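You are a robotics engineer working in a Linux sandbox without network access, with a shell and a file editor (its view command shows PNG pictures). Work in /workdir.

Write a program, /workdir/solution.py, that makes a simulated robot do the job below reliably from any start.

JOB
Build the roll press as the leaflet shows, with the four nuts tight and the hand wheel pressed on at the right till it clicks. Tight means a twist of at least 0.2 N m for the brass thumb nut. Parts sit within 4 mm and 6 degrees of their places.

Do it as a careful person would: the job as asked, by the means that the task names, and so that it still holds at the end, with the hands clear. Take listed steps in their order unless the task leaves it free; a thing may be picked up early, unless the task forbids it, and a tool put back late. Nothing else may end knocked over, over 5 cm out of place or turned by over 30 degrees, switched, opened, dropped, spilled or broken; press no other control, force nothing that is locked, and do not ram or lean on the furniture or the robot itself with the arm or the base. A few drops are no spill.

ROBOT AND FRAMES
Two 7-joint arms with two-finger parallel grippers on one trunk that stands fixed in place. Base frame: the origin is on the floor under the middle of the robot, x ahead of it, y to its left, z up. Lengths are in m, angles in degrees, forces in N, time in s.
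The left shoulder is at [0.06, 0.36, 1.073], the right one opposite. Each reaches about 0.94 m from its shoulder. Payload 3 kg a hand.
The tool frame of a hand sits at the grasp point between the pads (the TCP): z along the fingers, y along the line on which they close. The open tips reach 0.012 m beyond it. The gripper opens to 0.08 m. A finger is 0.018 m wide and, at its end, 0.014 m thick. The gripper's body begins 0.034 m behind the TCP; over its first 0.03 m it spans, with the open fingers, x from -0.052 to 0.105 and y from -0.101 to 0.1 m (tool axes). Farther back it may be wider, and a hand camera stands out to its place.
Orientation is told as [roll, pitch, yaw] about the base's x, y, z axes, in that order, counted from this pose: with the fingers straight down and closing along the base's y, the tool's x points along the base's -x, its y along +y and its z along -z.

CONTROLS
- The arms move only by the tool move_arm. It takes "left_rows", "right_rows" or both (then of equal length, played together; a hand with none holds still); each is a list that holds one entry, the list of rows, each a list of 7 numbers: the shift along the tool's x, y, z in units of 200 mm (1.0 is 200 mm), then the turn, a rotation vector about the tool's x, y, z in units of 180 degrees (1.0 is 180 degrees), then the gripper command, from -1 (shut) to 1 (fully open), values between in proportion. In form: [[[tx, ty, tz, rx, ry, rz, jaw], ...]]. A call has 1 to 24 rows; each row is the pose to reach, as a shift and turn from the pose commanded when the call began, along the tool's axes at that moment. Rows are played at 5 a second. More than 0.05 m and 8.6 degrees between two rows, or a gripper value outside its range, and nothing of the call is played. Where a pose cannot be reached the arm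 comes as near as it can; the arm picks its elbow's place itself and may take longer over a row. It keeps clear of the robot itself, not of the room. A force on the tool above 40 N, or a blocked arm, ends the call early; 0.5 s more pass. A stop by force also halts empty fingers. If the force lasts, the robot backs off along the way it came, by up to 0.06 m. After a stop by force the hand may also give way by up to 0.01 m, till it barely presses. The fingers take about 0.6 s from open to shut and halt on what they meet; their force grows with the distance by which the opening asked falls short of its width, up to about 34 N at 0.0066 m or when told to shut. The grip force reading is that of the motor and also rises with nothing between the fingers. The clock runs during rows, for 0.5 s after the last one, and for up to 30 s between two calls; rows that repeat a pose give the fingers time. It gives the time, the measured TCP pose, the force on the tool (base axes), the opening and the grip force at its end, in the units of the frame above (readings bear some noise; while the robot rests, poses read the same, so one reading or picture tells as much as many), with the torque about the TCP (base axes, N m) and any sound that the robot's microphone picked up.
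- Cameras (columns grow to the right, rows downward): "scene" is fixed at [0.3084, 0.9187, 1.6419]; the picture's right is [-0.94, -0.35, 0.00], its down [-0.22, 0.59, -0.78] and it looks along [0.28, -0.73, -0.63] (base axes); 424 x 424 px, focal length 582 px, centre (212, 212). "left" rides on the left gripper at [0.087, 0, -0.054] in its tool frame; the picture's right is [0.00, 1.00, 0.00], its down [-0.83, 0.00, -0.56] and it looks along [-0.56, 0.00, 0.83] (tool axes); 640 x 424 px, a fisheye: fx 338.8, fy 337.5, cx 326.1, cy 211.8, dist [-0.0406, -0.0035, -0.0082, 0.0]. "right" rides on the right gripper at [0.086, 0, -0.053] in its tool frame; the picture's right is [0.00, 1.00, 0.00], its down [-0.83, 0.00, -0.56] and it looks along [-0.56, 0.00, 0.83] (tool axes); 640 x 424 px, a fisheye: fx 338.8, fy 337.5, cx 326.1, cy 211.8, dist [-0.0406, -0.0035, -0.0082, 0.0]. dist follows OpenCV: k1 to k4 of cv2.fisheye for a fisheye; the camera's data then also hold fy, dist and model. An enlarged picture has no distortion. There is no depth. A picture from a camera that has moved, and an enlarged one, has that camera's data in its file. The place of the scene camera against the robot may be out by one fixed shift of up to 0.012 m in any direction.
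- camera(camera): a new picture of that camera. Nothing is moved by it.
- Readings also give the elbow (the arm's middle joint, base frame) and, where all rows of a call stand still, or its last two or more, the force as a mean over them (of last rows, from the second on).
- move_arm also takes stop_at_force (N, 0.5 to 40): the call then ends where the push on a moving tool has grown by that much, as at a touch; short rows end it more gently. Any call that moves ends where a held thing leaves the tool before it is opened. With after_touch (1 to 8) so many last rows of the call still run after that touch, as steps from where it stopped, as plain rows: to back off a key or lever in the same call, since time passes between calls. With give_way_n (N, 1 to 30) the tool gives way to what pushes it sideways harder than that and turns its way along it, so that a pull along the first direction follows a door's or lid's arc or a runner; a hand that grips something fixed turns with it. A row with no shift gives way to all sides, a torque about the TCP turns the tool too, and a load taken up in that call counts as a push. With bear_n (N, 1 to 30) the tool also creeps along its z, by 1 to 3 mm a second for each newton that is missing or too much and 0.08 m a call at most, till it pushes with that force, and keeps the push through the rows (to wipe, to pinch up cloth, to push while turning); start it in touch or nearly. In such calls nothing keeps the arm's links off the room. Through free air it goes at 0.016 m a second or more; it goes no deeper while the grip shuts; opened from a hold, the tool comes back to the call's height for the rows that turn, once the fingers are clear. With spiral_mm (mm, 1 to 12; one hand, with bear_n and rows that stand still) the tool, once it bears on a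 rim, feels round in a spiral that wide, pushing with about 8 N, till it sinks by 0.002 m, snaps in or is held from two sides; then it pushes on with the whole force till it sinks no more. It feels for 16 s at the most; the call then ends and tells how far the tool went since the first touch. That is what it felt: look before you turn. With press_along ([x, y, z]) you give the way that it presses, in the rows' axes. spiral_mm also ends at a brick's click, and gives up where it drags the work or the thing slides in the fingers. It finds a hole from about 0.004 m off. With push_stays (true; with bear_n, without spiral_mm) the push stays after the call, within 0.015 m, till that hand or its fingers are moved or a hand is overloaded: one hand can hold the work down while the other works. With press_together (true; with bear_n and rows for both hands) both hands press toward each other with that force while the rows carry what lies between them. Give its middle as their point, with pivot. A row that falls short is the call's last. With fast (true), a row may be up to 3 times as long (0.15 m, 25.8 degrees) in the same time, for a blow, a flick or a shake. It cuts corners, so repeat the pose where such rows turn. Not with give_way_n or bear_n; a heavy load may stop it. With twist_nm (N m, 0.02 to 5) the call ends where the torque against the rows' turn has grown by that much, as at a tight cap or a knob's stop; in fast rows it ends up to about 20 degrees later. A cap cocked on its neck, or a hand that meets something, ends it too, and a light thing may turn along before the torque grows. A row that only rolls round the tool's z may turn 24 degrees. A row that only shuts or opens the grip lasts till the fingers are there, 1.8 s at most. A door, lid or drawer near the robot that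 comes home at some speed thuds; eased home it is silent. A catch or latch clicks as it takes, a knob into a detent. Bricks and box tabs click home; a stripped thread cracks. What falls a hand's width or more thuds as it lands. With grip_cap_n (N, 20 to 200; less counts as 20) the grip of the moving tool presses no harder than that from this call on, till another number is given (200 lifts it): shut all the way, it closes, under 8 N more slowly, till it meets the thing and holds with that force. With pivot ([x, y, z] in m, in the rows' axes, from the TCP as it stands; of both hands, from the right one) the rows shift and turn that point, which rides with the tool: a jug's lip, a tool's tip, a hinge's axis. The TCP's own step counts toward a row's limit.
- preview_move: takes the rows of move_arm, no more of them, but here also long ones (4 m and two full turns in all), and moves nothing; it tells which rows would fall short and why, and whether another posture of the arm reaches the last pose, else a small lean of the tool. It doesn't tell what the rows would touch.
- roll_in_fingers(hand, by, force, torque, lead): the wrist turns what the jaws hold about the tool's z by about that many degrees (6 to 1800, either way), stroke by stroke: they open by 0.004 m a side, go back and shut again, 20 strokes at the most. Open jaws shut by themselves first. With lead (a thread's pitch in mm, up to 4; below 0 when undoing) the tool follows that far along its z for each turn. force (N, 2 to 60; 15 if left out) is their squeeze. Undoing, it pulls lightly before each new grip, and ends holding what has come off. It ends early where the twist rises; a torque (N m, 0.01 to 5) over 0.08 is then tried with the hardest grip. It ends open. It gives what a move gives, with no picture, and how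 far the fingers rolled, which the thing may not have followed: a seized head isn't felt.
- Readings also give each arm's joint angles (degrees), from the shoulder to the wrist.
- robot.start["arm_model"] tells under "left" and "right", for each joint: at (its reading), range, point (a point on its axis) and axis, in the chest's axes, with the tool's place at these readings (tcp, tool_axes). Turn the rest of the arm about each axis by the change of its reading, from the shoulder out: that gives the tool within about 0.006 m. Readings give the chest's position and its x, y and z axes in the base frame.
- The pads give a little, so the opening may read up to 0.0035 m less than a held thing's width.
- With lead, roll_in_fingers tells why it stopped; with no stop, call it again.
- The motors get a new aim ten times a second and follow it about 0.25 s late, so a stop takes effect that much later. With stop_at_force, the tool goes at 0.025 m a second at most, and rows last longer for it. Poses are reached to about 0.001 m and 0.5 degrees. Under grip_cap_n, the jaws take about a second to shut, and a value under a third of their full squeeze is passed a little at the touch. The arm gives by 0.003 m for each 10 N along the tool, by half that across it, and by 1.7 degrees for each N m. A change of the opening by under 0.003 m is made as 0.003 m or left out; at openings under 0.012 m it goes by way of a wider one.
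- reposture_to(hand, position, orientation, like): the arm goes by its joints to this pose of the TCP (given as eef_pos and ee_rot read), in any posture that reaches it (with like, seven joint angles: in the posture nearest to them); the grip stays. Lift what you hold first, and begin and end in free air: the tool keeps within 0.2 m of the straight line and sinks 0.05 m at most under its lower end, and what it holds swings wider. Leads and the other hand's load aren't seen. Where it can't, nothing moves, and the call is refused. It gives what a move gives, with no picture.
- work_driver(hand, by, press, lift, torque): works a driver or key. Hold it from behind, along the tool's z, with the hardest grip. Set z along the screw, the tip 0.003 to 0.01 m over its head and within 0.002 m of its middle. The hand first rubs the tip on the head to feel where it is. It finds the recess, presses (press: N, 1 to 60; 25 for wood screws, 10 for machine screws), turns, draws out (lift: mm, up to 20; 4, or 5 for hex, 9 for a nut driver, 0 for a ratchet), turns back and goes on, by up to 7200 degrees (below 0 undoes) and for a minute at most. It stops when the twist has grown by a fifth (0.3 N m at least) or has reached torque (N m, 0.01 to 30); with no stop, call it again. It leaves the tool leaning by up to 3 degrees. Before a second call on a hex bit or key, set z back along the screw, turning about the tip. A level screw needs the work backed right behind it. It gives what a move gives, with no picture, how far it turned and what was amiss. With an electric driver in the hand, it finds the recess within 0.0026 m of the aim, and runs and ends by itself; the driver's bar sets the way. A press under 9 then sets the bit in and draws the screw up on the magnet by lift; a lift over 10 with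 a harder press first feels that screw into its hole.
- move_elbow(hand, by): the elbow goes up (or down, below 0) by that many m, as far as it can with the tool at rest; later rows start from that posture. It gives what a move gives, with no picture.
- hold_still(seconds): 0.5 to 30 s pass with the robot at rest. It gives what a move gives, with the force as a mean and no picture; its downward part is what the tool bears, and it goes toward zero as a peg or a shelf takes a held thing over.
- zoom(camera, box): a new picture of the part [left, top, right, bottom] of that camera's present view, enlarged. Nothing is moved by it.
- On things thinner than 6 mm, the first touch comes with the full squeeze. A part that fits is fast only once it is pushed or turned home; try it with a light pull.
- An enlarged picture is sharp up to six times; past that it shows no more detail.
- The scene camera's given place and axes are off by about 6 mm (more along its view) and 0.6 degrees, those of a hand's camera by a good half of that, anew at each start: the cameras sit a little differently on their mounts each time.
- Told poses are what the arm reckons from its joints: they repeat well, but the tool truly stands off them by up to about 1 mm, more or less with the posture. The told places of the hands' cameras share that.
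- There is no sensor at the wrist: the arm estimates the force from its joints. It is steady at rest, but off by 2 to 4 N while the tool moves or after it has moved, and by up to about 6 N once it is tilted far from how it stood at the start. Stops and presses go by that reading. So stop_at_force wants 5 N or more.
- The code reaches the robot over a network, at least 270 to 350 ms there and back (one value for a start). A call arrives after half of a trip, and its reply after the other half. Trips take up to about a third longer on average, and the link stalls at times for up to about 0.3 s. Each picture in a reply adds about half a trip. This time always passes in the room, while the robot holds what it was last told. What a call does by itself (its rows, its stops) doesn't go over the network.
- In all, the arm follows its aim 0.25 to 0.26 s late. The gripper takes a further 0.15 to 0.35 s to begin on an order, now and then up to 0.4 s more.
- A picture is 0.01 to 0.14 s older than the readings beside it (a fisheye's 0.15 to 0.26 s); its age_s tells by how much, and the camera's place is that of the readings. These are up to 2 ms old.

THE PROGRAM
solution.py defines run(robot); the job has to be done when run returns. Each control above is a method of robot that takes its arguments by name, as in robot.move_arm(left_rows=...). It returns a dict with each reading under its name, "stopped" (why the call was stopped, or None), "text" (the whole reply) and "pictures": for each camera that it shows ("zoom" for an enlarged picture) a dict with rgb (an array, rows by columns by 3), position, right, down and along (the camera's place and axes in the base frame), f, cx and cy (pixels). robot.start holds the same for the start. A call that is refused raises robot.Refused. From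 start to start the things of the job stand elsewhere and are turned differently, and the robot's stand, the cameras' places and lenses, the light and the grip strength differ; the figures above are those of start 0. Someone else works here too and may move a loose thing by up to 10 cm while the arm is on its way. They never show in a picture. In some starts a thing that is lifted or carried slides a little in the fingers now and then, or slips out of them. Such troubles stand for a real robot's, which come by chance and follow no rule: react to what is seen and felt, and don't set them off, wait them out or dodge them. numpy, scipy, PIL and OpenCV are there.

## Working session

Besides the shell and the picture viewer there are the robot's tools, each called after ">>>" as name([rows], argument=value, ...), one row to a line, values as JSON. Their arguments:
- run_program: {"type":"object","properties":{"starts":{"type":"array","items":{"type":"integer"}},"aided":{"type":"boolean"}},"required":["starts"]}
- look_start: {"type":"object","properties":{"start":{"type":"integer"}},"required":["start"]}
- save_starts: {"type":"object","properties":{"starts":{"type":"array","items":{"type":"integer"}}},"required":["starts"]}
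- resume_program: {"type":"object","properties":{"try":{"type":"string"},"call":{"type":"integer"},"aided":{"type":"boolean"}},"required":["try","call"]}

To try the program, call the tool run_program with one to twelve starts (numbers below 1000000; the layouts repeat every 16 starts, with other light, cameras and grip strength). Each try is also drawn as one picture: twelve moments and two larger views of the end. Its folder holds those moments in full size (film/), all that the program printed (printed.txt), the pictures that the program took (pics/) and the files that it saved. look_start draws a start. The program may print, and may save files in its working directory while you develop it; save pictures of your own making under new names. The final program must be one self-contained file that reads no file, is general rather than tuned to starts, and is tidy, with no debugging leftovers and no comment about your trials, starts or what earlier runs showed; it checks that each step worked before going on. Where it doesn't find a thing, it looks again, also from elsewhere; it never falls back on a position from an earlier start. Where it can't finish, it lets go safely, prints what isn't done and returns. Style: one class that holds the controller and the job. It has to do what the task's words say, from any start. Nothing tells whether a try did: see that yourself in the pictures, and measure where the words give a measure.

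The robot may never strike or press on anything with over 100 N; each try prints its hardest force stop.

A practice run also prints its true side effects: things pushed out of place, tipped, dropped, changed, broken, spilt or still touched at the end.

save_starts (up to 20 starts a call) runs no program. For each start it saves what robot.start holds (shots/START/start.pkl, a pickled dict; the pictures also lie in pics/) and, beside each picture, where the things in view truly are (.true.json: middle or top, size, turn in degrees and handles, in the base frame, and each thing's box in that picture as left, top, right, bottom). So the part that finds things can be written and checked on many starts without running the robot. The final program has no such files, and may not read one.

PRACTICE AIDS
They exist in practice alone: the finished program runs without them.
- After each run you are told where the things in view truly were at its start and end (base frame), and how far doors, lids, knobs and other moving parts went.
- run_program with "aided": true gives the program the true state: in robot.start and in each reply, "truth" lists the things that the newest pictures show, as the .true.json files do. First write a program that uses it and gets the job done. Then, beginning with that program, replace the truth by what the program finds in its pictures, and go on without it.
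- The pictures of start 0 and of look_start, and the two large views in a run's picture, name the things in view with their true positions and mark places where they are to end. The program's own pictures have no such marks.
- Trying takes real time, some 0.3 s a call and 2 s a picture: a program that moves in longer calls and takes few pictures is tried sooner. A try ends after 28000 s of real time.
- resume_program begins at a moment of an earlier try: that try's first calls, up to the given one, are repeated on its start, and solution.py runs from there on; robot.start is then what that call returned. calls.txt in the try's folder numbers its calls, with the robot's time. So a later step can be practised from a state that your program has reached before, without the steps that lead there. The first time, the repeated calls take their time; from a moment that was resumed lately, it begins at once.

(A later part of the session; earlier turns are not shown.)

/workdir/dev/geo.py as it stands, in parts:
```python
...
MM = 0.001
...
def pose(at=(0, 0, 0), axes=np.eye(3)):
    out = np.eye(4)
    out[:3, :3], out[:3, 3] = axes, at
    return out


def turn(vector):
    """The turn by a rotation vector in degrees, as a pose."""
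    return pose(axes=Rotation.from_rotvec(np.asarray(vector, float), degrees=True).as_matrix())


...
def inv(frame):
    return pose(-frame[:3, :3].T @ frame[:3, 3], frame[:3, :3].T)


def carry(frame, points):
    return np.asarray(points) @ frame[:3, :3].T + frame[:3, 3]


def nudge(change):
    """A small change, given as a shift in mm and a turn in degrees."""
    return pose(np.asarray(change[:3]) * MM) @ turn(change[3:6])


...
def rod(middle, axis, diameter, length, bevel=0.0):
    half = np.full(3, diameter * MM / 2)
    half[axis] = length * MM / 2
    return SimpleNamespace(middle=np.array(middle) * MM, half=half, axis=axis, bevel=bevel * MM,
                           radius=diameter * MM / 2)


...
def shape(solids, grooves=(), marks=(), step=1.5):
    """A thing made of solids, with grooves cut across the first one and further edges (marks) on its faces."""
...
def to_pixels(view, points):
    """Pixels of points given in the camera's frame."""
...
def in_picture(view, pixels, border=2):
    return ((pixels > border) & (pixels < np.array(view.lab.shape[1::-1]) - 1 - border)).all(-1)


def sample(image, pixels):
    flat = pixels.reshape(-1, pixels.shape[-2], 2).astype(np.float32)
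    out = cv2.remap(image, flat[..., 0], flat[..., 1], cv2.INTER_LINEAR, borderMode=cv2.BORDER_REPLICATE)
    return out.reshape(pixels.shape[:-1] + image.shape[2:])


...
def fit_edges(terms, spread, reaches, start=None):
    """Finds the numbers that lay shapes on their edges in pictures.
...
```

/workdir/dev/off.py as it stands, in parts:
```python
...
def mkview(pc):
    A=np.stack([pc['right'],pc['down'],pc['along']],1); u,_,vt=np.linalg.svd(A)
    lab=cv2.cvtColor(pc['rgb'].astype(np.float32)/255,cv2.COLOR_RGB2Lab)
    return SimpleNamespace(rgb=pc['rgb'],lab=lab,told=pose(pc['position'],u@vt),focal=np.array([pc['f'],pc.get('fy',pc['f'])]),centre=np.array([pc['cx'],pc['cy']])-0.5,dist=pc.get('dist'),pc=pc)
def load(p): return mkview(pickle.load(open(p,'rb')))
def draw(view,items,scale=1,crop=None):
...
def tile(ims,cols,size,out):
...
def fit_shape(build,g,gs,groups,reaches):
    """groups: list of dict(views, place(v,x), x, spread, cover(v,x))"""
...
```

View /workdir/v/a.png

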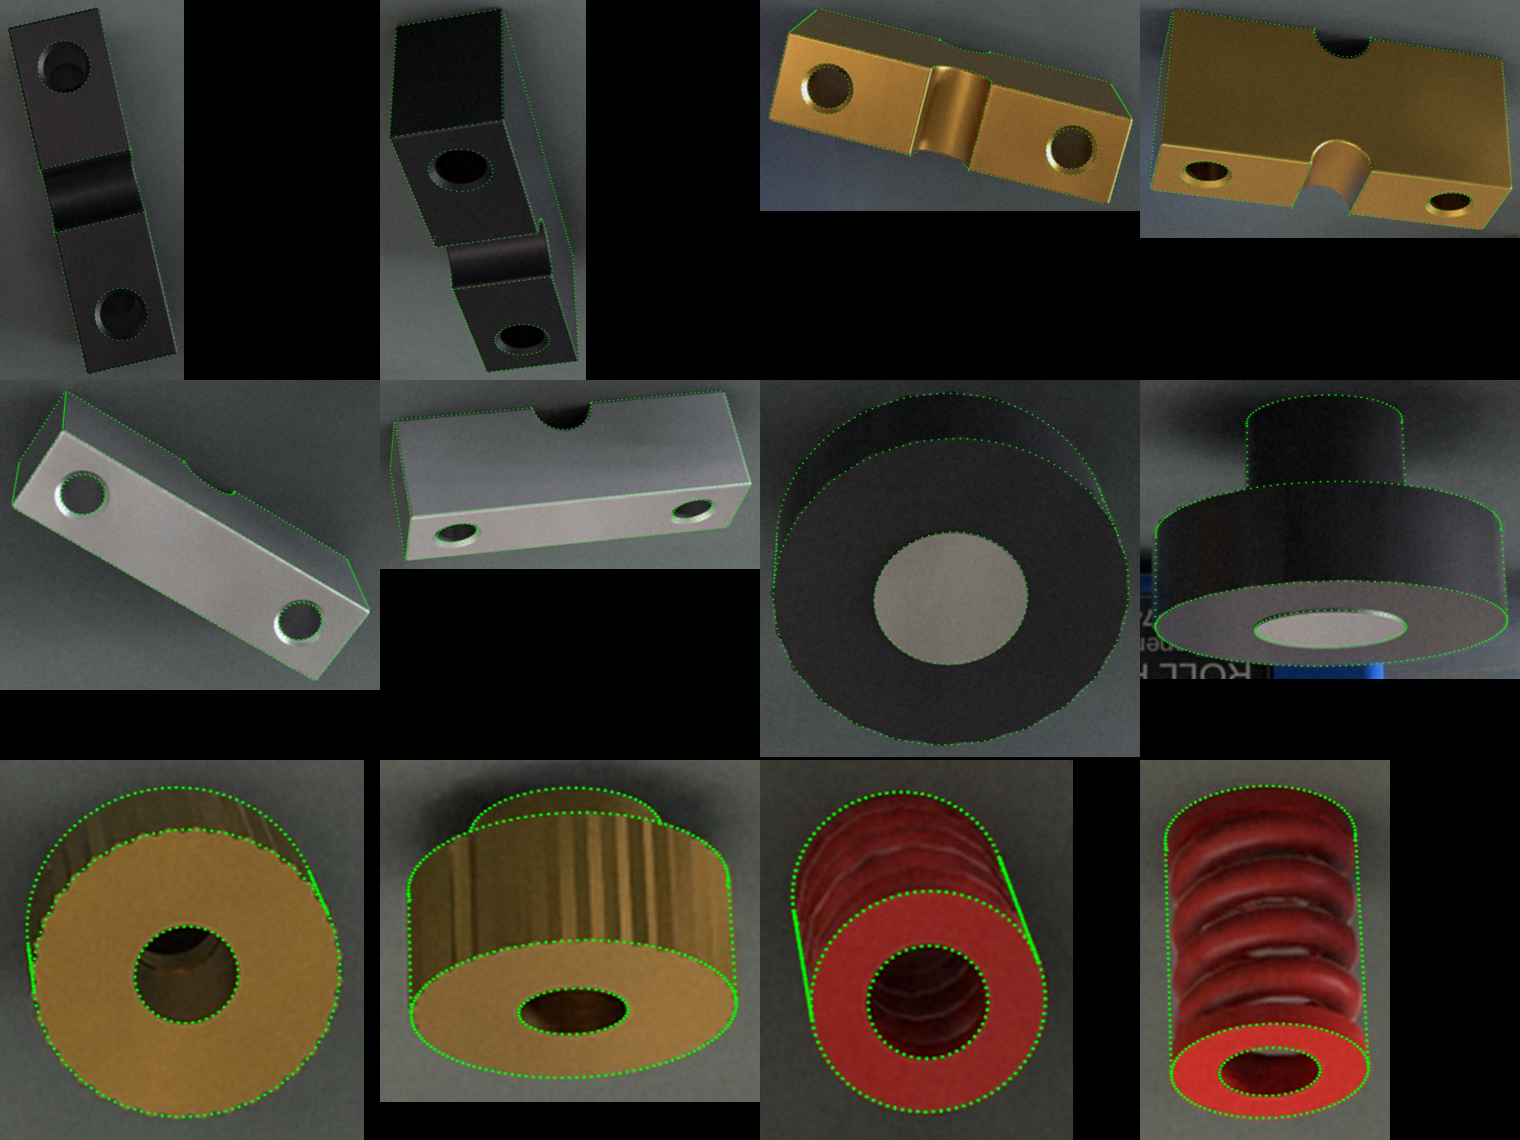

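```bash
cd /workdir
cat > /tmp/t3.py <<'E'
import sys; sys.path.insert(0,'dev')
from off import *
ims=[]
def roll(long):
    def b(g):
        D,L,ch,d,a,e,d2,e2=g
        s=[rod([0,0,0],0,D,L,ch),rod([(e-a)/2,0,0],0,d,a+e,0.8)]
        if long: s.append(rod([(e+e2)/2-1,0,0],0,d2,e2-e+2,0.8))
        return shape(s,step=1.)
    return b
def run(names,build,g,gs,P,yaw):
    vs=[load(n) for n in names]
    T=pose(P)@turn([0,0,yaw])
    place=lambda i,v,x: inv(v.told@nudge(x[6:12]+x[12+6*i:18+6*i]))@T@nudge(x[:6])
    G=dict(views=vs,place=place,x=np.zeros(12+6*len(vs)),spread=[3,1,.3,.01,.3,1]+[3,3,5,.3,.3,.3]+[.3,.3,.3,.1,.1,.1]*len(vs))
    G['x'][6:9]=[-2.2,-2,0]
    G['x'],_=fit_edges([(v,build(g),(lambda x,i=i,v=v:place(i,v,x)),()) for i,v in enumerate(vs)],G['spread'],[4,3,2],G['x'])
    g=fit_shape(build,g,gs,[G],[4,3,3,2,2,1.5,1,1,.7,.5,.5]); print(G['x'][:12].round(1))
    for i,v in enumerate(vs): ims.append(draw(v,[(build(g),place(i,v,G['x']))],2 if v.dist is None else 4,30))
N=[f'runs/003_start12/{n}.pkl' for n in ('roll0','roll1','roll0z','roll1z')]
d=np.array([np.cos(np.radians(-72)),np.sin(np.radians(-72)),0])
run(N,roll(1),[34,78,1.5,12,63.5,66,10,86.5],[.1,3,1,1,3,3,2,3],np.array([0.73,-0.238,0.763])-d*0.0115,-72)
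run(N[:2],roll(0),[34,78,1.5,12,63.5,63.5,10,86.5],[.1,3,1,1,3,3,0,0],np.array([0.789,-0.207,0.763]),-72)
tile(ims,3,520,'v/a.png')
E
time python3 /tmp/t3.py
```

```text
g [33.93 84.1   0.89 11.74 67.57 69.8   5.55 90.03] share 0.766 sd [0.1  0.31 0.11 0.08 0.3  0.28 0.12 0.42]
[ -0.8   0.4  -0.3  -0.    0.3   0.3  -2.1  -3.9 -11.8  -0.3   0.1  -0.2]
g [33.91 81.34  1.19 10.83 65.63 64.58 10.   86.5 ] share 0.726 sd [0.1  0.57 0.3  0.22 0.36 0.38]
[ 1.6  1.6 -0.  -0.   0.1  0.1 -3.1 -1.2 -3.  -0.1 -0.1 -0. ]
real	0m1.357s
user	0m2.254s
sys	0m0.107s
```

View /workdir/v/a.png

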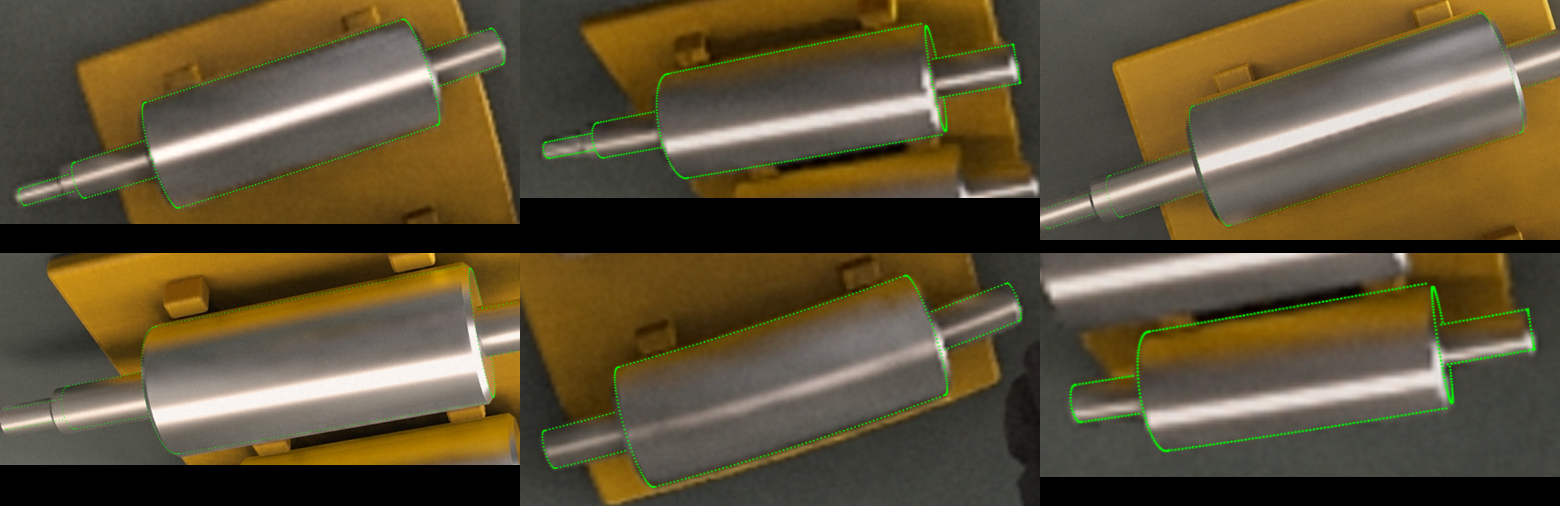

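```bash
cd /workdir
cat > /tmp/t3.py <<'E'
import sys; sys.path.insert(0,'dev')
from off import *
H={'black saddle block':28,'bronze middle block':35,'silver cap block':25,'red die spring':25,'brass thumb nut':16}
out={}
def truth(st):
    th={}
    for c in ['scene','left','right']:
        for t in json.load(open(f'shots/{st}/pics/000_{c}.true.json'))['things']: th[tuple(t['centre'])]=t
    return list(th.values())
V=[(st,mkview(pickle.load(open(f'shots/{st}/start.pkl','rb'))['pictures'][c])) for st in range(16) for c in('left','right')]
V+=[(int(p.split('start')[1].split('/')[0]),load(p)) for p in glob.glob('runs/005_*/*_[sc][0-3].pkl')]
for st,v in V:
    lg=np.log(v.rgb.astype(np.float32)+4)
    for t in truth(st):
        if t['name'] not in H: continue
        c=np.array(t['centre']); c[2]=0.74; T=pose(c)@turn([0,0,t['yaw']+90]); h=H[t['name']]
        d=c-v.told[:3,3]
        if np.linalg.norm(d)>0.55: continue
        ring=np.array([[0.06*np.cos(a),0.06*np.sin(a),0] for a in np.arange(0,6.28,0.2)])
        W=inv(v.told)
        px=to_pixels(v,carry(W@T,ring))
        if not in_picture(v,px).all() or px[:,1].max()>305: continue
        bg=np.median(sample(lg,px),0)
        if 'block' in t['name']:
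            top=[[s*15,y,h] for s in(-1,1) for y in(-3,0,3)]; sy=np.sign((inv(T)@v.told)[1,3]); side=[[s*18,sy*10,h/2] for s in(-1,1)]
            if abs((inv(T)@v.told)[1,3])>0.15: out.setdefault(t['name']+' side',[]).append(np.median(sample(lg,to_pixels(v,carry(W@T,np.array(side)*MM))),0)-bg)
        else:
            r=7 if h==25 else 8; top=[[r*np.cos(a),r*np.sin(a),h] for a in np.arange(0,6.28,0.5)]
        out.setdefault(t['name'],[]).append(np.median(sample(lg,to_pixels(v,carry(W@T,np.array(top)*MM))),0)-bg)
        out.setdefault('table',[]).append(bg)
for k,o in out.items():
    o=np.array(o); f=np.stack([o.mean(1),o[:,0]-o[:,1],o[:,1]-o[:,2]],1)
    print(k,len(o),*[f'{n} {np.percentile(f[:,i],[1,10,50,90,99]).round(2)}' for i,n in enumerate(['lum','r-g','g-b'])])
v=load('runs/005_start3/right_s1.pkl'); lg=np.log(v.rgb.astype(np.float32)+4)
E
python3 /tmp/t3.py; cat > /tmp/t4.py <<'E'
import sys; sys.path.insert(0,'dev')
from off import *
from scipy.optimize import least_squares
ims=[]
for st in (3,7):
  v=load(f'runs/005_start{st}/right_s1.pkl')
  xs=np.arange(1.1,0.68,-0.001); ys=np.arange(0.2,-0.4,-0.001)+(0.1 if st==7 else 0)
  P=np.stack([*np.meshgrid(xs,ys,indexing='ij'),np.full((len(xs),len(ys)),0.745)],-1)
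  ims.append(sample(v.rgb,to_pixels(v,carry(inv(v.told),P)))[:,:,::-1])
tile(ims,2,600,'v/a.png')
E
python3 /tmp/t4.py
```

```text
black saddle block 66 lum [-1.12 -1.05 -0.79 -0.46 -0.04] r-g [0.02 0.05 0.09 0.13 0.21] g-b [-0.18 -0.12 -0.07 -0.03 -0.01]
table 625 lum [4.09 4.28 4.46 4.64 4.82] r-g [-0.11 -0.07 -0.01  0.06  0.08] g-b [0.   0.08 0.14 0.17 0.21]
bronze middle block 76 lum [-0.23 -0.14  0.05  0.28  0.52] r-g [0.23 0.26 0.33 0.36 0.39] g-b [0.31 0.45 0.64 0.73 0.81]
silver cap block 92 lum [0.29 0.4  0.59 0.76 1.02] r-g [0.02 0.04 0.07 0.1  0.14] g-b [-0.09 -0.06 -0.03 -0.    0.06]
red die spring 212 lum [-0.74 -0.41 -0.17 -0.02  0.1 ] r-g [0.04 0.22 0.81 1.16 1.28] g-b [-0.02 -0.01  0.02  0.06  0.13]
brass thumb nut 179 lum [-0.59 -0.26  0.05  0.5   0.76] r-g [0.02 0.13 0.27 0.32 0.35] g-b [0.14 0.32 0.55 0.61 0.81]
black saddle block side 32 lum [-2.3  -2.15 -1.88 -1.36 -1.11] r-g [-0.15 -0.07  0.01  0.08  0.09] g-b [-0.16 -0.11 -0.03  0.06  0.18]
bronze middle block side 43 lum [-1.1  -0.95 -0.79 -0.64 -0.54] r-g [0.18 0.22 0.25 0.29 0.33] g-b [0.47 0.58 0.77 0.87 1.09]
silver cap block side 51 lum [-0.57 -0.5  -0.34 -0.11  0.38] r-g [-0.05 -0.02  0.    0.04  0.07] g-b [-0.05 -0.03  0.01  0.04  0.12]
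```

View /workdir/v/a.png

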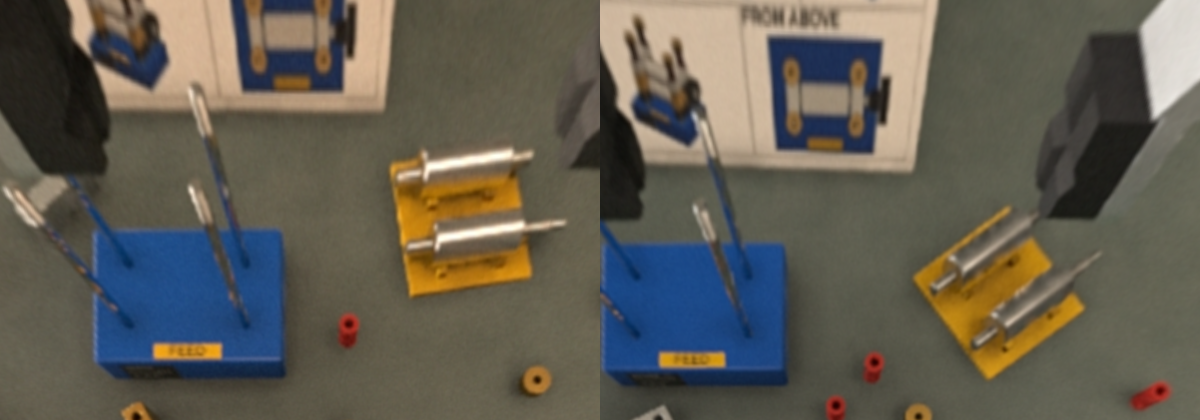

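```bash
cd /workdir; ls; ls dev runs; wc -l dev/*.py
```

```text
dev
pics
runs
shots
solution.py
start0
v
dev:
e1.py
geo.py
lib0.py
mont.py
off.py

runs:
002_start12
003_start12
004_start12
005_start0
005_start1
005_start11
005_start14
005_start3
005_start7
   40 dev/e1.py
  274 dev/geo.py
   54 dev/lib0.py
   10 dev/mont.py
   60 dev/off.py
  438 total
```

```bash
cd /workdir; cat dev/geo.py
```

```text
"""Builds the hand roll press of the leaflet. Lengths are in m; a pose is a 4 x 4 matrix."""
import itertools
from types import SimpleNamespace

import cv2
import numpy as np
from scipy import ndimage
from scipy.spatial.transform import Rotation

MM = 0.001
X, Y, Z = np.eye(3)


# ---------------------------------------------------------------- poses

def unit(v):
    return v / (np.linalg.norm(v, axis=-1, keepdims=True) + 1e-12)


def pose(at=(0, 0, 0), axes=np.eye(3)):
    out = np.eye(4)
    out[:3, :3], out[:3, 3] = axes, at
    return out


def turn(vector):
    """The turn by a rotation vector in degrees, as a pose."""
    return pose(axes=Rotation.from_rotvec(np.asarray(vector, float), degrees=True).as_matrix())


def turn_of(frame):
    return Rotation.from_matrix(frame[:3, :3]).as_rotvec(degrees=True)


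def inv(frame):
    return pose(-frame[:3, :3].T @ frame[:3, 3], frame[:3, :3].T)


def carry(frame, points):
    return np.asarray(points) @ frame[:3, :3].T + frame[:3, 3]


def nudge(change):
    """A small change, given as a shift in mm and a turn in degrees."""
    return pose(np.asarray(change[:3]) * MM) @ turn(change[3:6])


def heading(vector):
    return np.degrees(np.arctan2(vector[1], vector[0]))


def wrap(angle, period=360.0):
    return (angle + period / 2) % period - period / 2


# ---------------------------------------------------------------- shapes, given in mm

def box(middle, size, bevel=0.4):
    return SimpleNamespace(middle=np.array(middle) * MM, half=np.array(size) * MM / 2, axis=None, bevel=bevel * MM)


def rod(middle, axis, diameter, length, bevel=0.0):
    half = np.full(3, diameter * MM / 2)
    half[axis] = length * MM / 2
    return SimpleNamespace(middle=np.array(middle) * MM, half=half, axis=axis, bevel=bevel * MM,
                           radius=diameter * MM / 2)


def gap_to(solid, points):
    """Signed distance of points from a solid."""
    off = np.abs(points - solid.middle)
    if solid.axis is None:
        over = off - solid.half
    else:
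        across = np.sqrt(np.maximum((off ** 2).sum(-1) - off[..., solid.axis] ** 2, 0))
        over = np.stack([across - solid.radius, off[..., solid.axis] - solid.half[solid.axis]], -1)
    return np.linalg.norm(np.maximum(over, 0), axis=-1) + np.minimum(over.max(-1), 0)


def hit_depth(solid, eye, rays, shrink=0.0):
    """How many ray lengths from the eye each ray enters the solid; inf for a miss."""
    start, half = eye - solid.middle, solid.half - shrink
    rays = np.where(np.abs(rays) < 1e-9, 1e-9, rays)
    ends = np.stack([(-half - start) / rays, (half - start) / rays])
    near, far = ends.min(0).max(-1), ends.max(0).min(-1)
    if solid.axis is not None:
        flat = np.arange(3) != solid.axis
        a, b = (rays[..., flat] ** 2).sum(-1), rays[..., flat] @ start[flat]
        root = b * b - a * (start[flat] @ start[flat] - (solid.radius - shrink) ** 2)
        width = np.sqrt(np.maximum(root, 0))
        near = np.maximum(near, (-b - width) / a)
        far = np.where(root > 0, np.minimum(far, (-b + width) / a), -np.inf)
    return np.where((near < far) & (near > 0), near, np.inf)


def line(start, end, step):
    """Edge samples (point, direction) along a line."""
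    count = max(int(np.linalg.norm(end - start) / step), 2)
    points = start + np.outer((np.arange(count) + 0.5) / count, end - start)
    return np.hstack([points, np.tile(unit(end - start), (count, 1))])


def circle(middle, axis, radius, step):
    count = max(int(2 * np.pi * radius / step), 16)
    angle = np.arange(count)[:, None] * 2 * np.pi / count
    u, v = np.eye(3)[(axis + 1) % 3], np.eye(3)[(axis + 2) % 3]
    return np.hstack([middle + radius * (np.cos(angle) * u + np.sin(angle) * v), np.cos(angle) * v - np.sin(angle) * u])


def solid_edges(solid, eye, step):
    """Edge samples of one solid as seen from the eye. Well rounded edges count only on the outline."""
    found = []
    if solid.axis is not None:
        along = np.eye(3)[solid.axis]
        half = solid.half[solid.axis]
        to_eye = (eye - solid.middle) * (1 - along)
        cosine = solid.radius / max(np.linalg.norm(to_eye), 1e-6)
        for side in (-1, 1):
            if side * (eye - solid.middle) @ along > half or not solid.bevel:
                found.append(circle(solid.middle + side * half * along, solid.axis, solid.radius - solid.bevel, step))
            else:
                found.append(circle(solid.middle + side * (half - solid.bevel) * along, solid.axis, solid.radius, step))
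            if cosine < 1:
                out = cosine * unit(to_eye) + side * np.sqrt(1 - cosine ** 2) * np.cross(along, unit(to_eye))
                flank, reach = solid.middle + solid.radius * out, (half - solid.bevel) * along
                found.append(line(flank - reach, flank + reach, step))
        return found
    for axis, a, b in itertools.product(range(3), (-1, 1), (-1, 1)):
        along, u, v = np.eye(3)[axis], a * np.eye(3)[(axis + 1) % 3], b * np.eye(3)[(axis + 2) % 3]
        core = solid.middle + (u + v) * (solid.half - solid.bevel)
        facing = sum((eye - core) @ n > solid.bevel for n in (u, v))
        if facing == 0 or (facing == 2 and solid.bevel > MM):
            continue
        out = unit(u + v) if facing == 2 else unit(np.cross(along, eye - core))
        edge = core + solid.bevel * out * np.sign(out @ (u + v))
        reach = along * (solid.half[axis] - solid.bevel)
        found.append(line(edge - reach, edge + reach, step))
    return found


def shape(solids, grooves=(), marks=(), step=1.5):
    """A thing made of solids, with grooves cut across the first one and further edges (marks) on its faces."""
    marks = list(marks)
    for groove in grooves:
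        along = np.eye(3)[groove.axis] * solids[0].half[groove.axis]
        for side in (-1, 1):
            rim = circle(groove.middle + side * along, groove.axis, groove.radius, step * MM)
            marks.append(rim[gap_to(solids[0], rim[:, :3]) < 1e-6])
            lip = groove.middle + side * groove.radius * X
            marks.append(line(lip - along, lip + along, step * MM))
    return SimpleNamespace(solids=solids, grooves=grooves, marks=marks, step=step * MM)


def seen_edges(thing, eye):
    """The edge samples of a shape that it does not hide itself."""
    edges = np.vstack([part for solid in thing.solids for part in solid_edges(solid, eye, thing.step)])
    for groove in thing.grooves:
        edges = edges[gap_to(groove, edges[:, :3]) > 0]
    edges = np.vstack([edges, *thing.marks])
    for solid in thing.solids:
        shrink = max(0.15 * MM, 1.05 * solid.bevel if solid.axis is None else 0)
        rays = edges[:, :3] - eye
        hidden = hit_depth(solid, eye, rays, shrink) < 1
        if solid.axis is not None and solid.bevel:
            hidden &= hit_depth(solid, eye, rays) < 1 - 2 * solid.bevel / np.linalg.norm(rays, axis=1)
        edges = edges[~hidden]
    return edges


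# ---------------------------------------------------------------- pictures

def to_pixels(view, points):
    """Pixels of points given in the camera's frame."""
    x, y, z = np.moveaxis(points, -1, 0)
    if view.dist is None:
        scale = 1 / np.maximum(z, 1e-3)
    else:
        radius = np.hypot(x, y) + 1e-12
        angle = np.minimum(np.arctan2(radius, z), 1.5)
        scale = angle * np.polyval([*view.dist[::-1], 1], angle ** 2) / radius
    return np.stack([x * scale, y * scale], -1) * view.focal + view.centre


def to_rays(view, pixels):
    """Unit rays through pixels, in the camera's frame."""
    flat = (pixels - view.centre) / view.focal
    if view.dist is None:
        return unit(np.concatenate([flat, np.ones_like(flat[..., :1])], -1))
    radius = np.linalg.norm(flat, axis=-1, keepdims=True)
    angle = radius
    for _ in range(6):
        angle = np.minimum(radius / np.polyval([*view.dist[::-1], 1], angle ** 2), 1.5)
    return np.concatenate([unit(flat) * np.sin(angle), np.cos(angle)], -1)


def in_picture(view, pixels, border=2):
    return ((pixels > border) & (pixels < np.array(view.lab.shape[1::-1]) - 1 - border)).all(-1)


def sample(image, pixels):
    flat = pixels.reshape(-1, pixels.shape[-2], 2).astype(np.float32)
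    out = cv2.remap(image, flat[..., 0], flat[..., 1], cv2.INTER_LINEAR, borderMode=cv2.BORDER_REPLICATE)
    return out.reshape(pixels.shape[:-1] + image.shape[2:])


def lay_edges(view, thing, frame, covers=()):
    """Points, pixels and pixel normals of a shape's edges. Poses are in the camera's frame."""
    edges = seen_edges(thing, inv(frame)[:3, 3])
    points = carry(frame, edges[:, :3])
    pixels = to_pixels(view, points)
    keep = in_picture(view, pixels, 4) & (points[:, 2] > 0.02)
    for cover, place in covers:
        eye = inv(place)
        for solid in cover.solids:
            keep &= hit_depth(solid, eye[:3, 3], points @ eye[:3, :3].T, -0.7 * MM) > 1
    along = unit(to_pixels(view, carry(frame, edges[:, :3] + 0.1 * MM * edges[:, 3:])) - pixels)
    return edges[keep, :3], pixels[keep], (along[:, ::-1] * [1, -1])[keep]


def find_edges(view, pixels, normals, reach):
    """The offset of the likeliest colour edge across each sample, and how far to trust it."""
    steps = np.arange(-np.ceil(reach) - 1, np.ceil(reach) + 2)
    across = pixels[:, None] + steps[:, None] * normals[:, None]
    along = normals[:, None, ::-1] * [1, -1]
    profile = sum(sample(view.lab, across + k * along) for k in (-1.5, 0, 1.5)) / 3
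    slope = np.linalg.norm(ndimage.gaussian_filter1d(profile, 1.0, axis=1, order=1, mode="nearest"), axis=2)
    before, here, after = slope[:, :-2], slope[:, 1:-1], slope[:, 2:]
    merit = np.where((here >= before) & (here > after), np.sqrt(here) * np.exp(-(steps[1:-1] / reach) ** 2), 0)
    best = np.arange(len(pixels)), merit.argmax(1)
    fine = (before[best] - after[best]) / np.minimum(2 * (before[best] - 2 * here[best] + after[best]), -1e-6)
    trust = np.clip((here[best] - 0.35) / 1.2, 0, 1) * (merit[best] > 0)
    return steps[1:-1][best[1]] + np.clip(fine, -1, 1), trust


def fit_edges(terms, spread, reaches, start=None):
    """Finds the numbers that lay shapes on their edges in pictures.

    A term is (view, shape, the shape's pose in the camera as a function of the numbers, covers). The numbers
    are expected within spread of zero. Reaches are the search widths in mm, round by round. Gives the numbers
    and, for each term, the share of its edges that were found where they should be.
    """
    spread = np.asarray(spread, float)
    numbers = np.zeros(len(spread)) if start is None else np.array(start, float)
    shares = []
    for reach in reaches:
        matches, shares = [], []
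        for view, thing, place, covers in terms:
            frame = place(numbers)
            points, pixels, normals = lay_edges(view, thing, frame, covers)
            if len(points) < 8:
                shares.append(0.0)
                continue
            per_mm = view.focal[0] * MM / np.median(np.linalg.norm(carry(frame, points), axis=1))
            width = max(reach * per_mm, 1.6)
            offsets, trust = find_edges(view, pixels, normals, width)
            shares.append(float(np.mean(trust * (np.abs(offsets) < max(0.5 * per_mm, 1.0)))))
            matches.append((view, place, points, pixels + offsets[:, None] * normals, normals, trust, width / 3))
        if not matches:
            break

        def misses(values):
            return np.concatenate([((to_pixels(view, carry(place(values), points)) - aims) * normals).sum(1) / scale
                                   for view, place, points, aims, normals, _, scale in matches])

        miss = misses(numbers)
        slopes = np.stack([misses(numbers + 0.01 * axis) - miss for axis in np.eye(len(numbers))], 1) / 0.01
        trust = np.concatenate([match[5] for match in matches])
        step = np.zeros(len(numbers))
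        for _ in range(5):
            weighted = slopes.T * (trust / (1 + (miss + slopes @ step) ** 2))
            step = -np.linalg.solve(weighted @ slopes + np.diag(4 / spread ** 2),
                                    weighted @ miss + 4 * numbers / spread ** 2)
        numbers += step
    return numbers, shares
```

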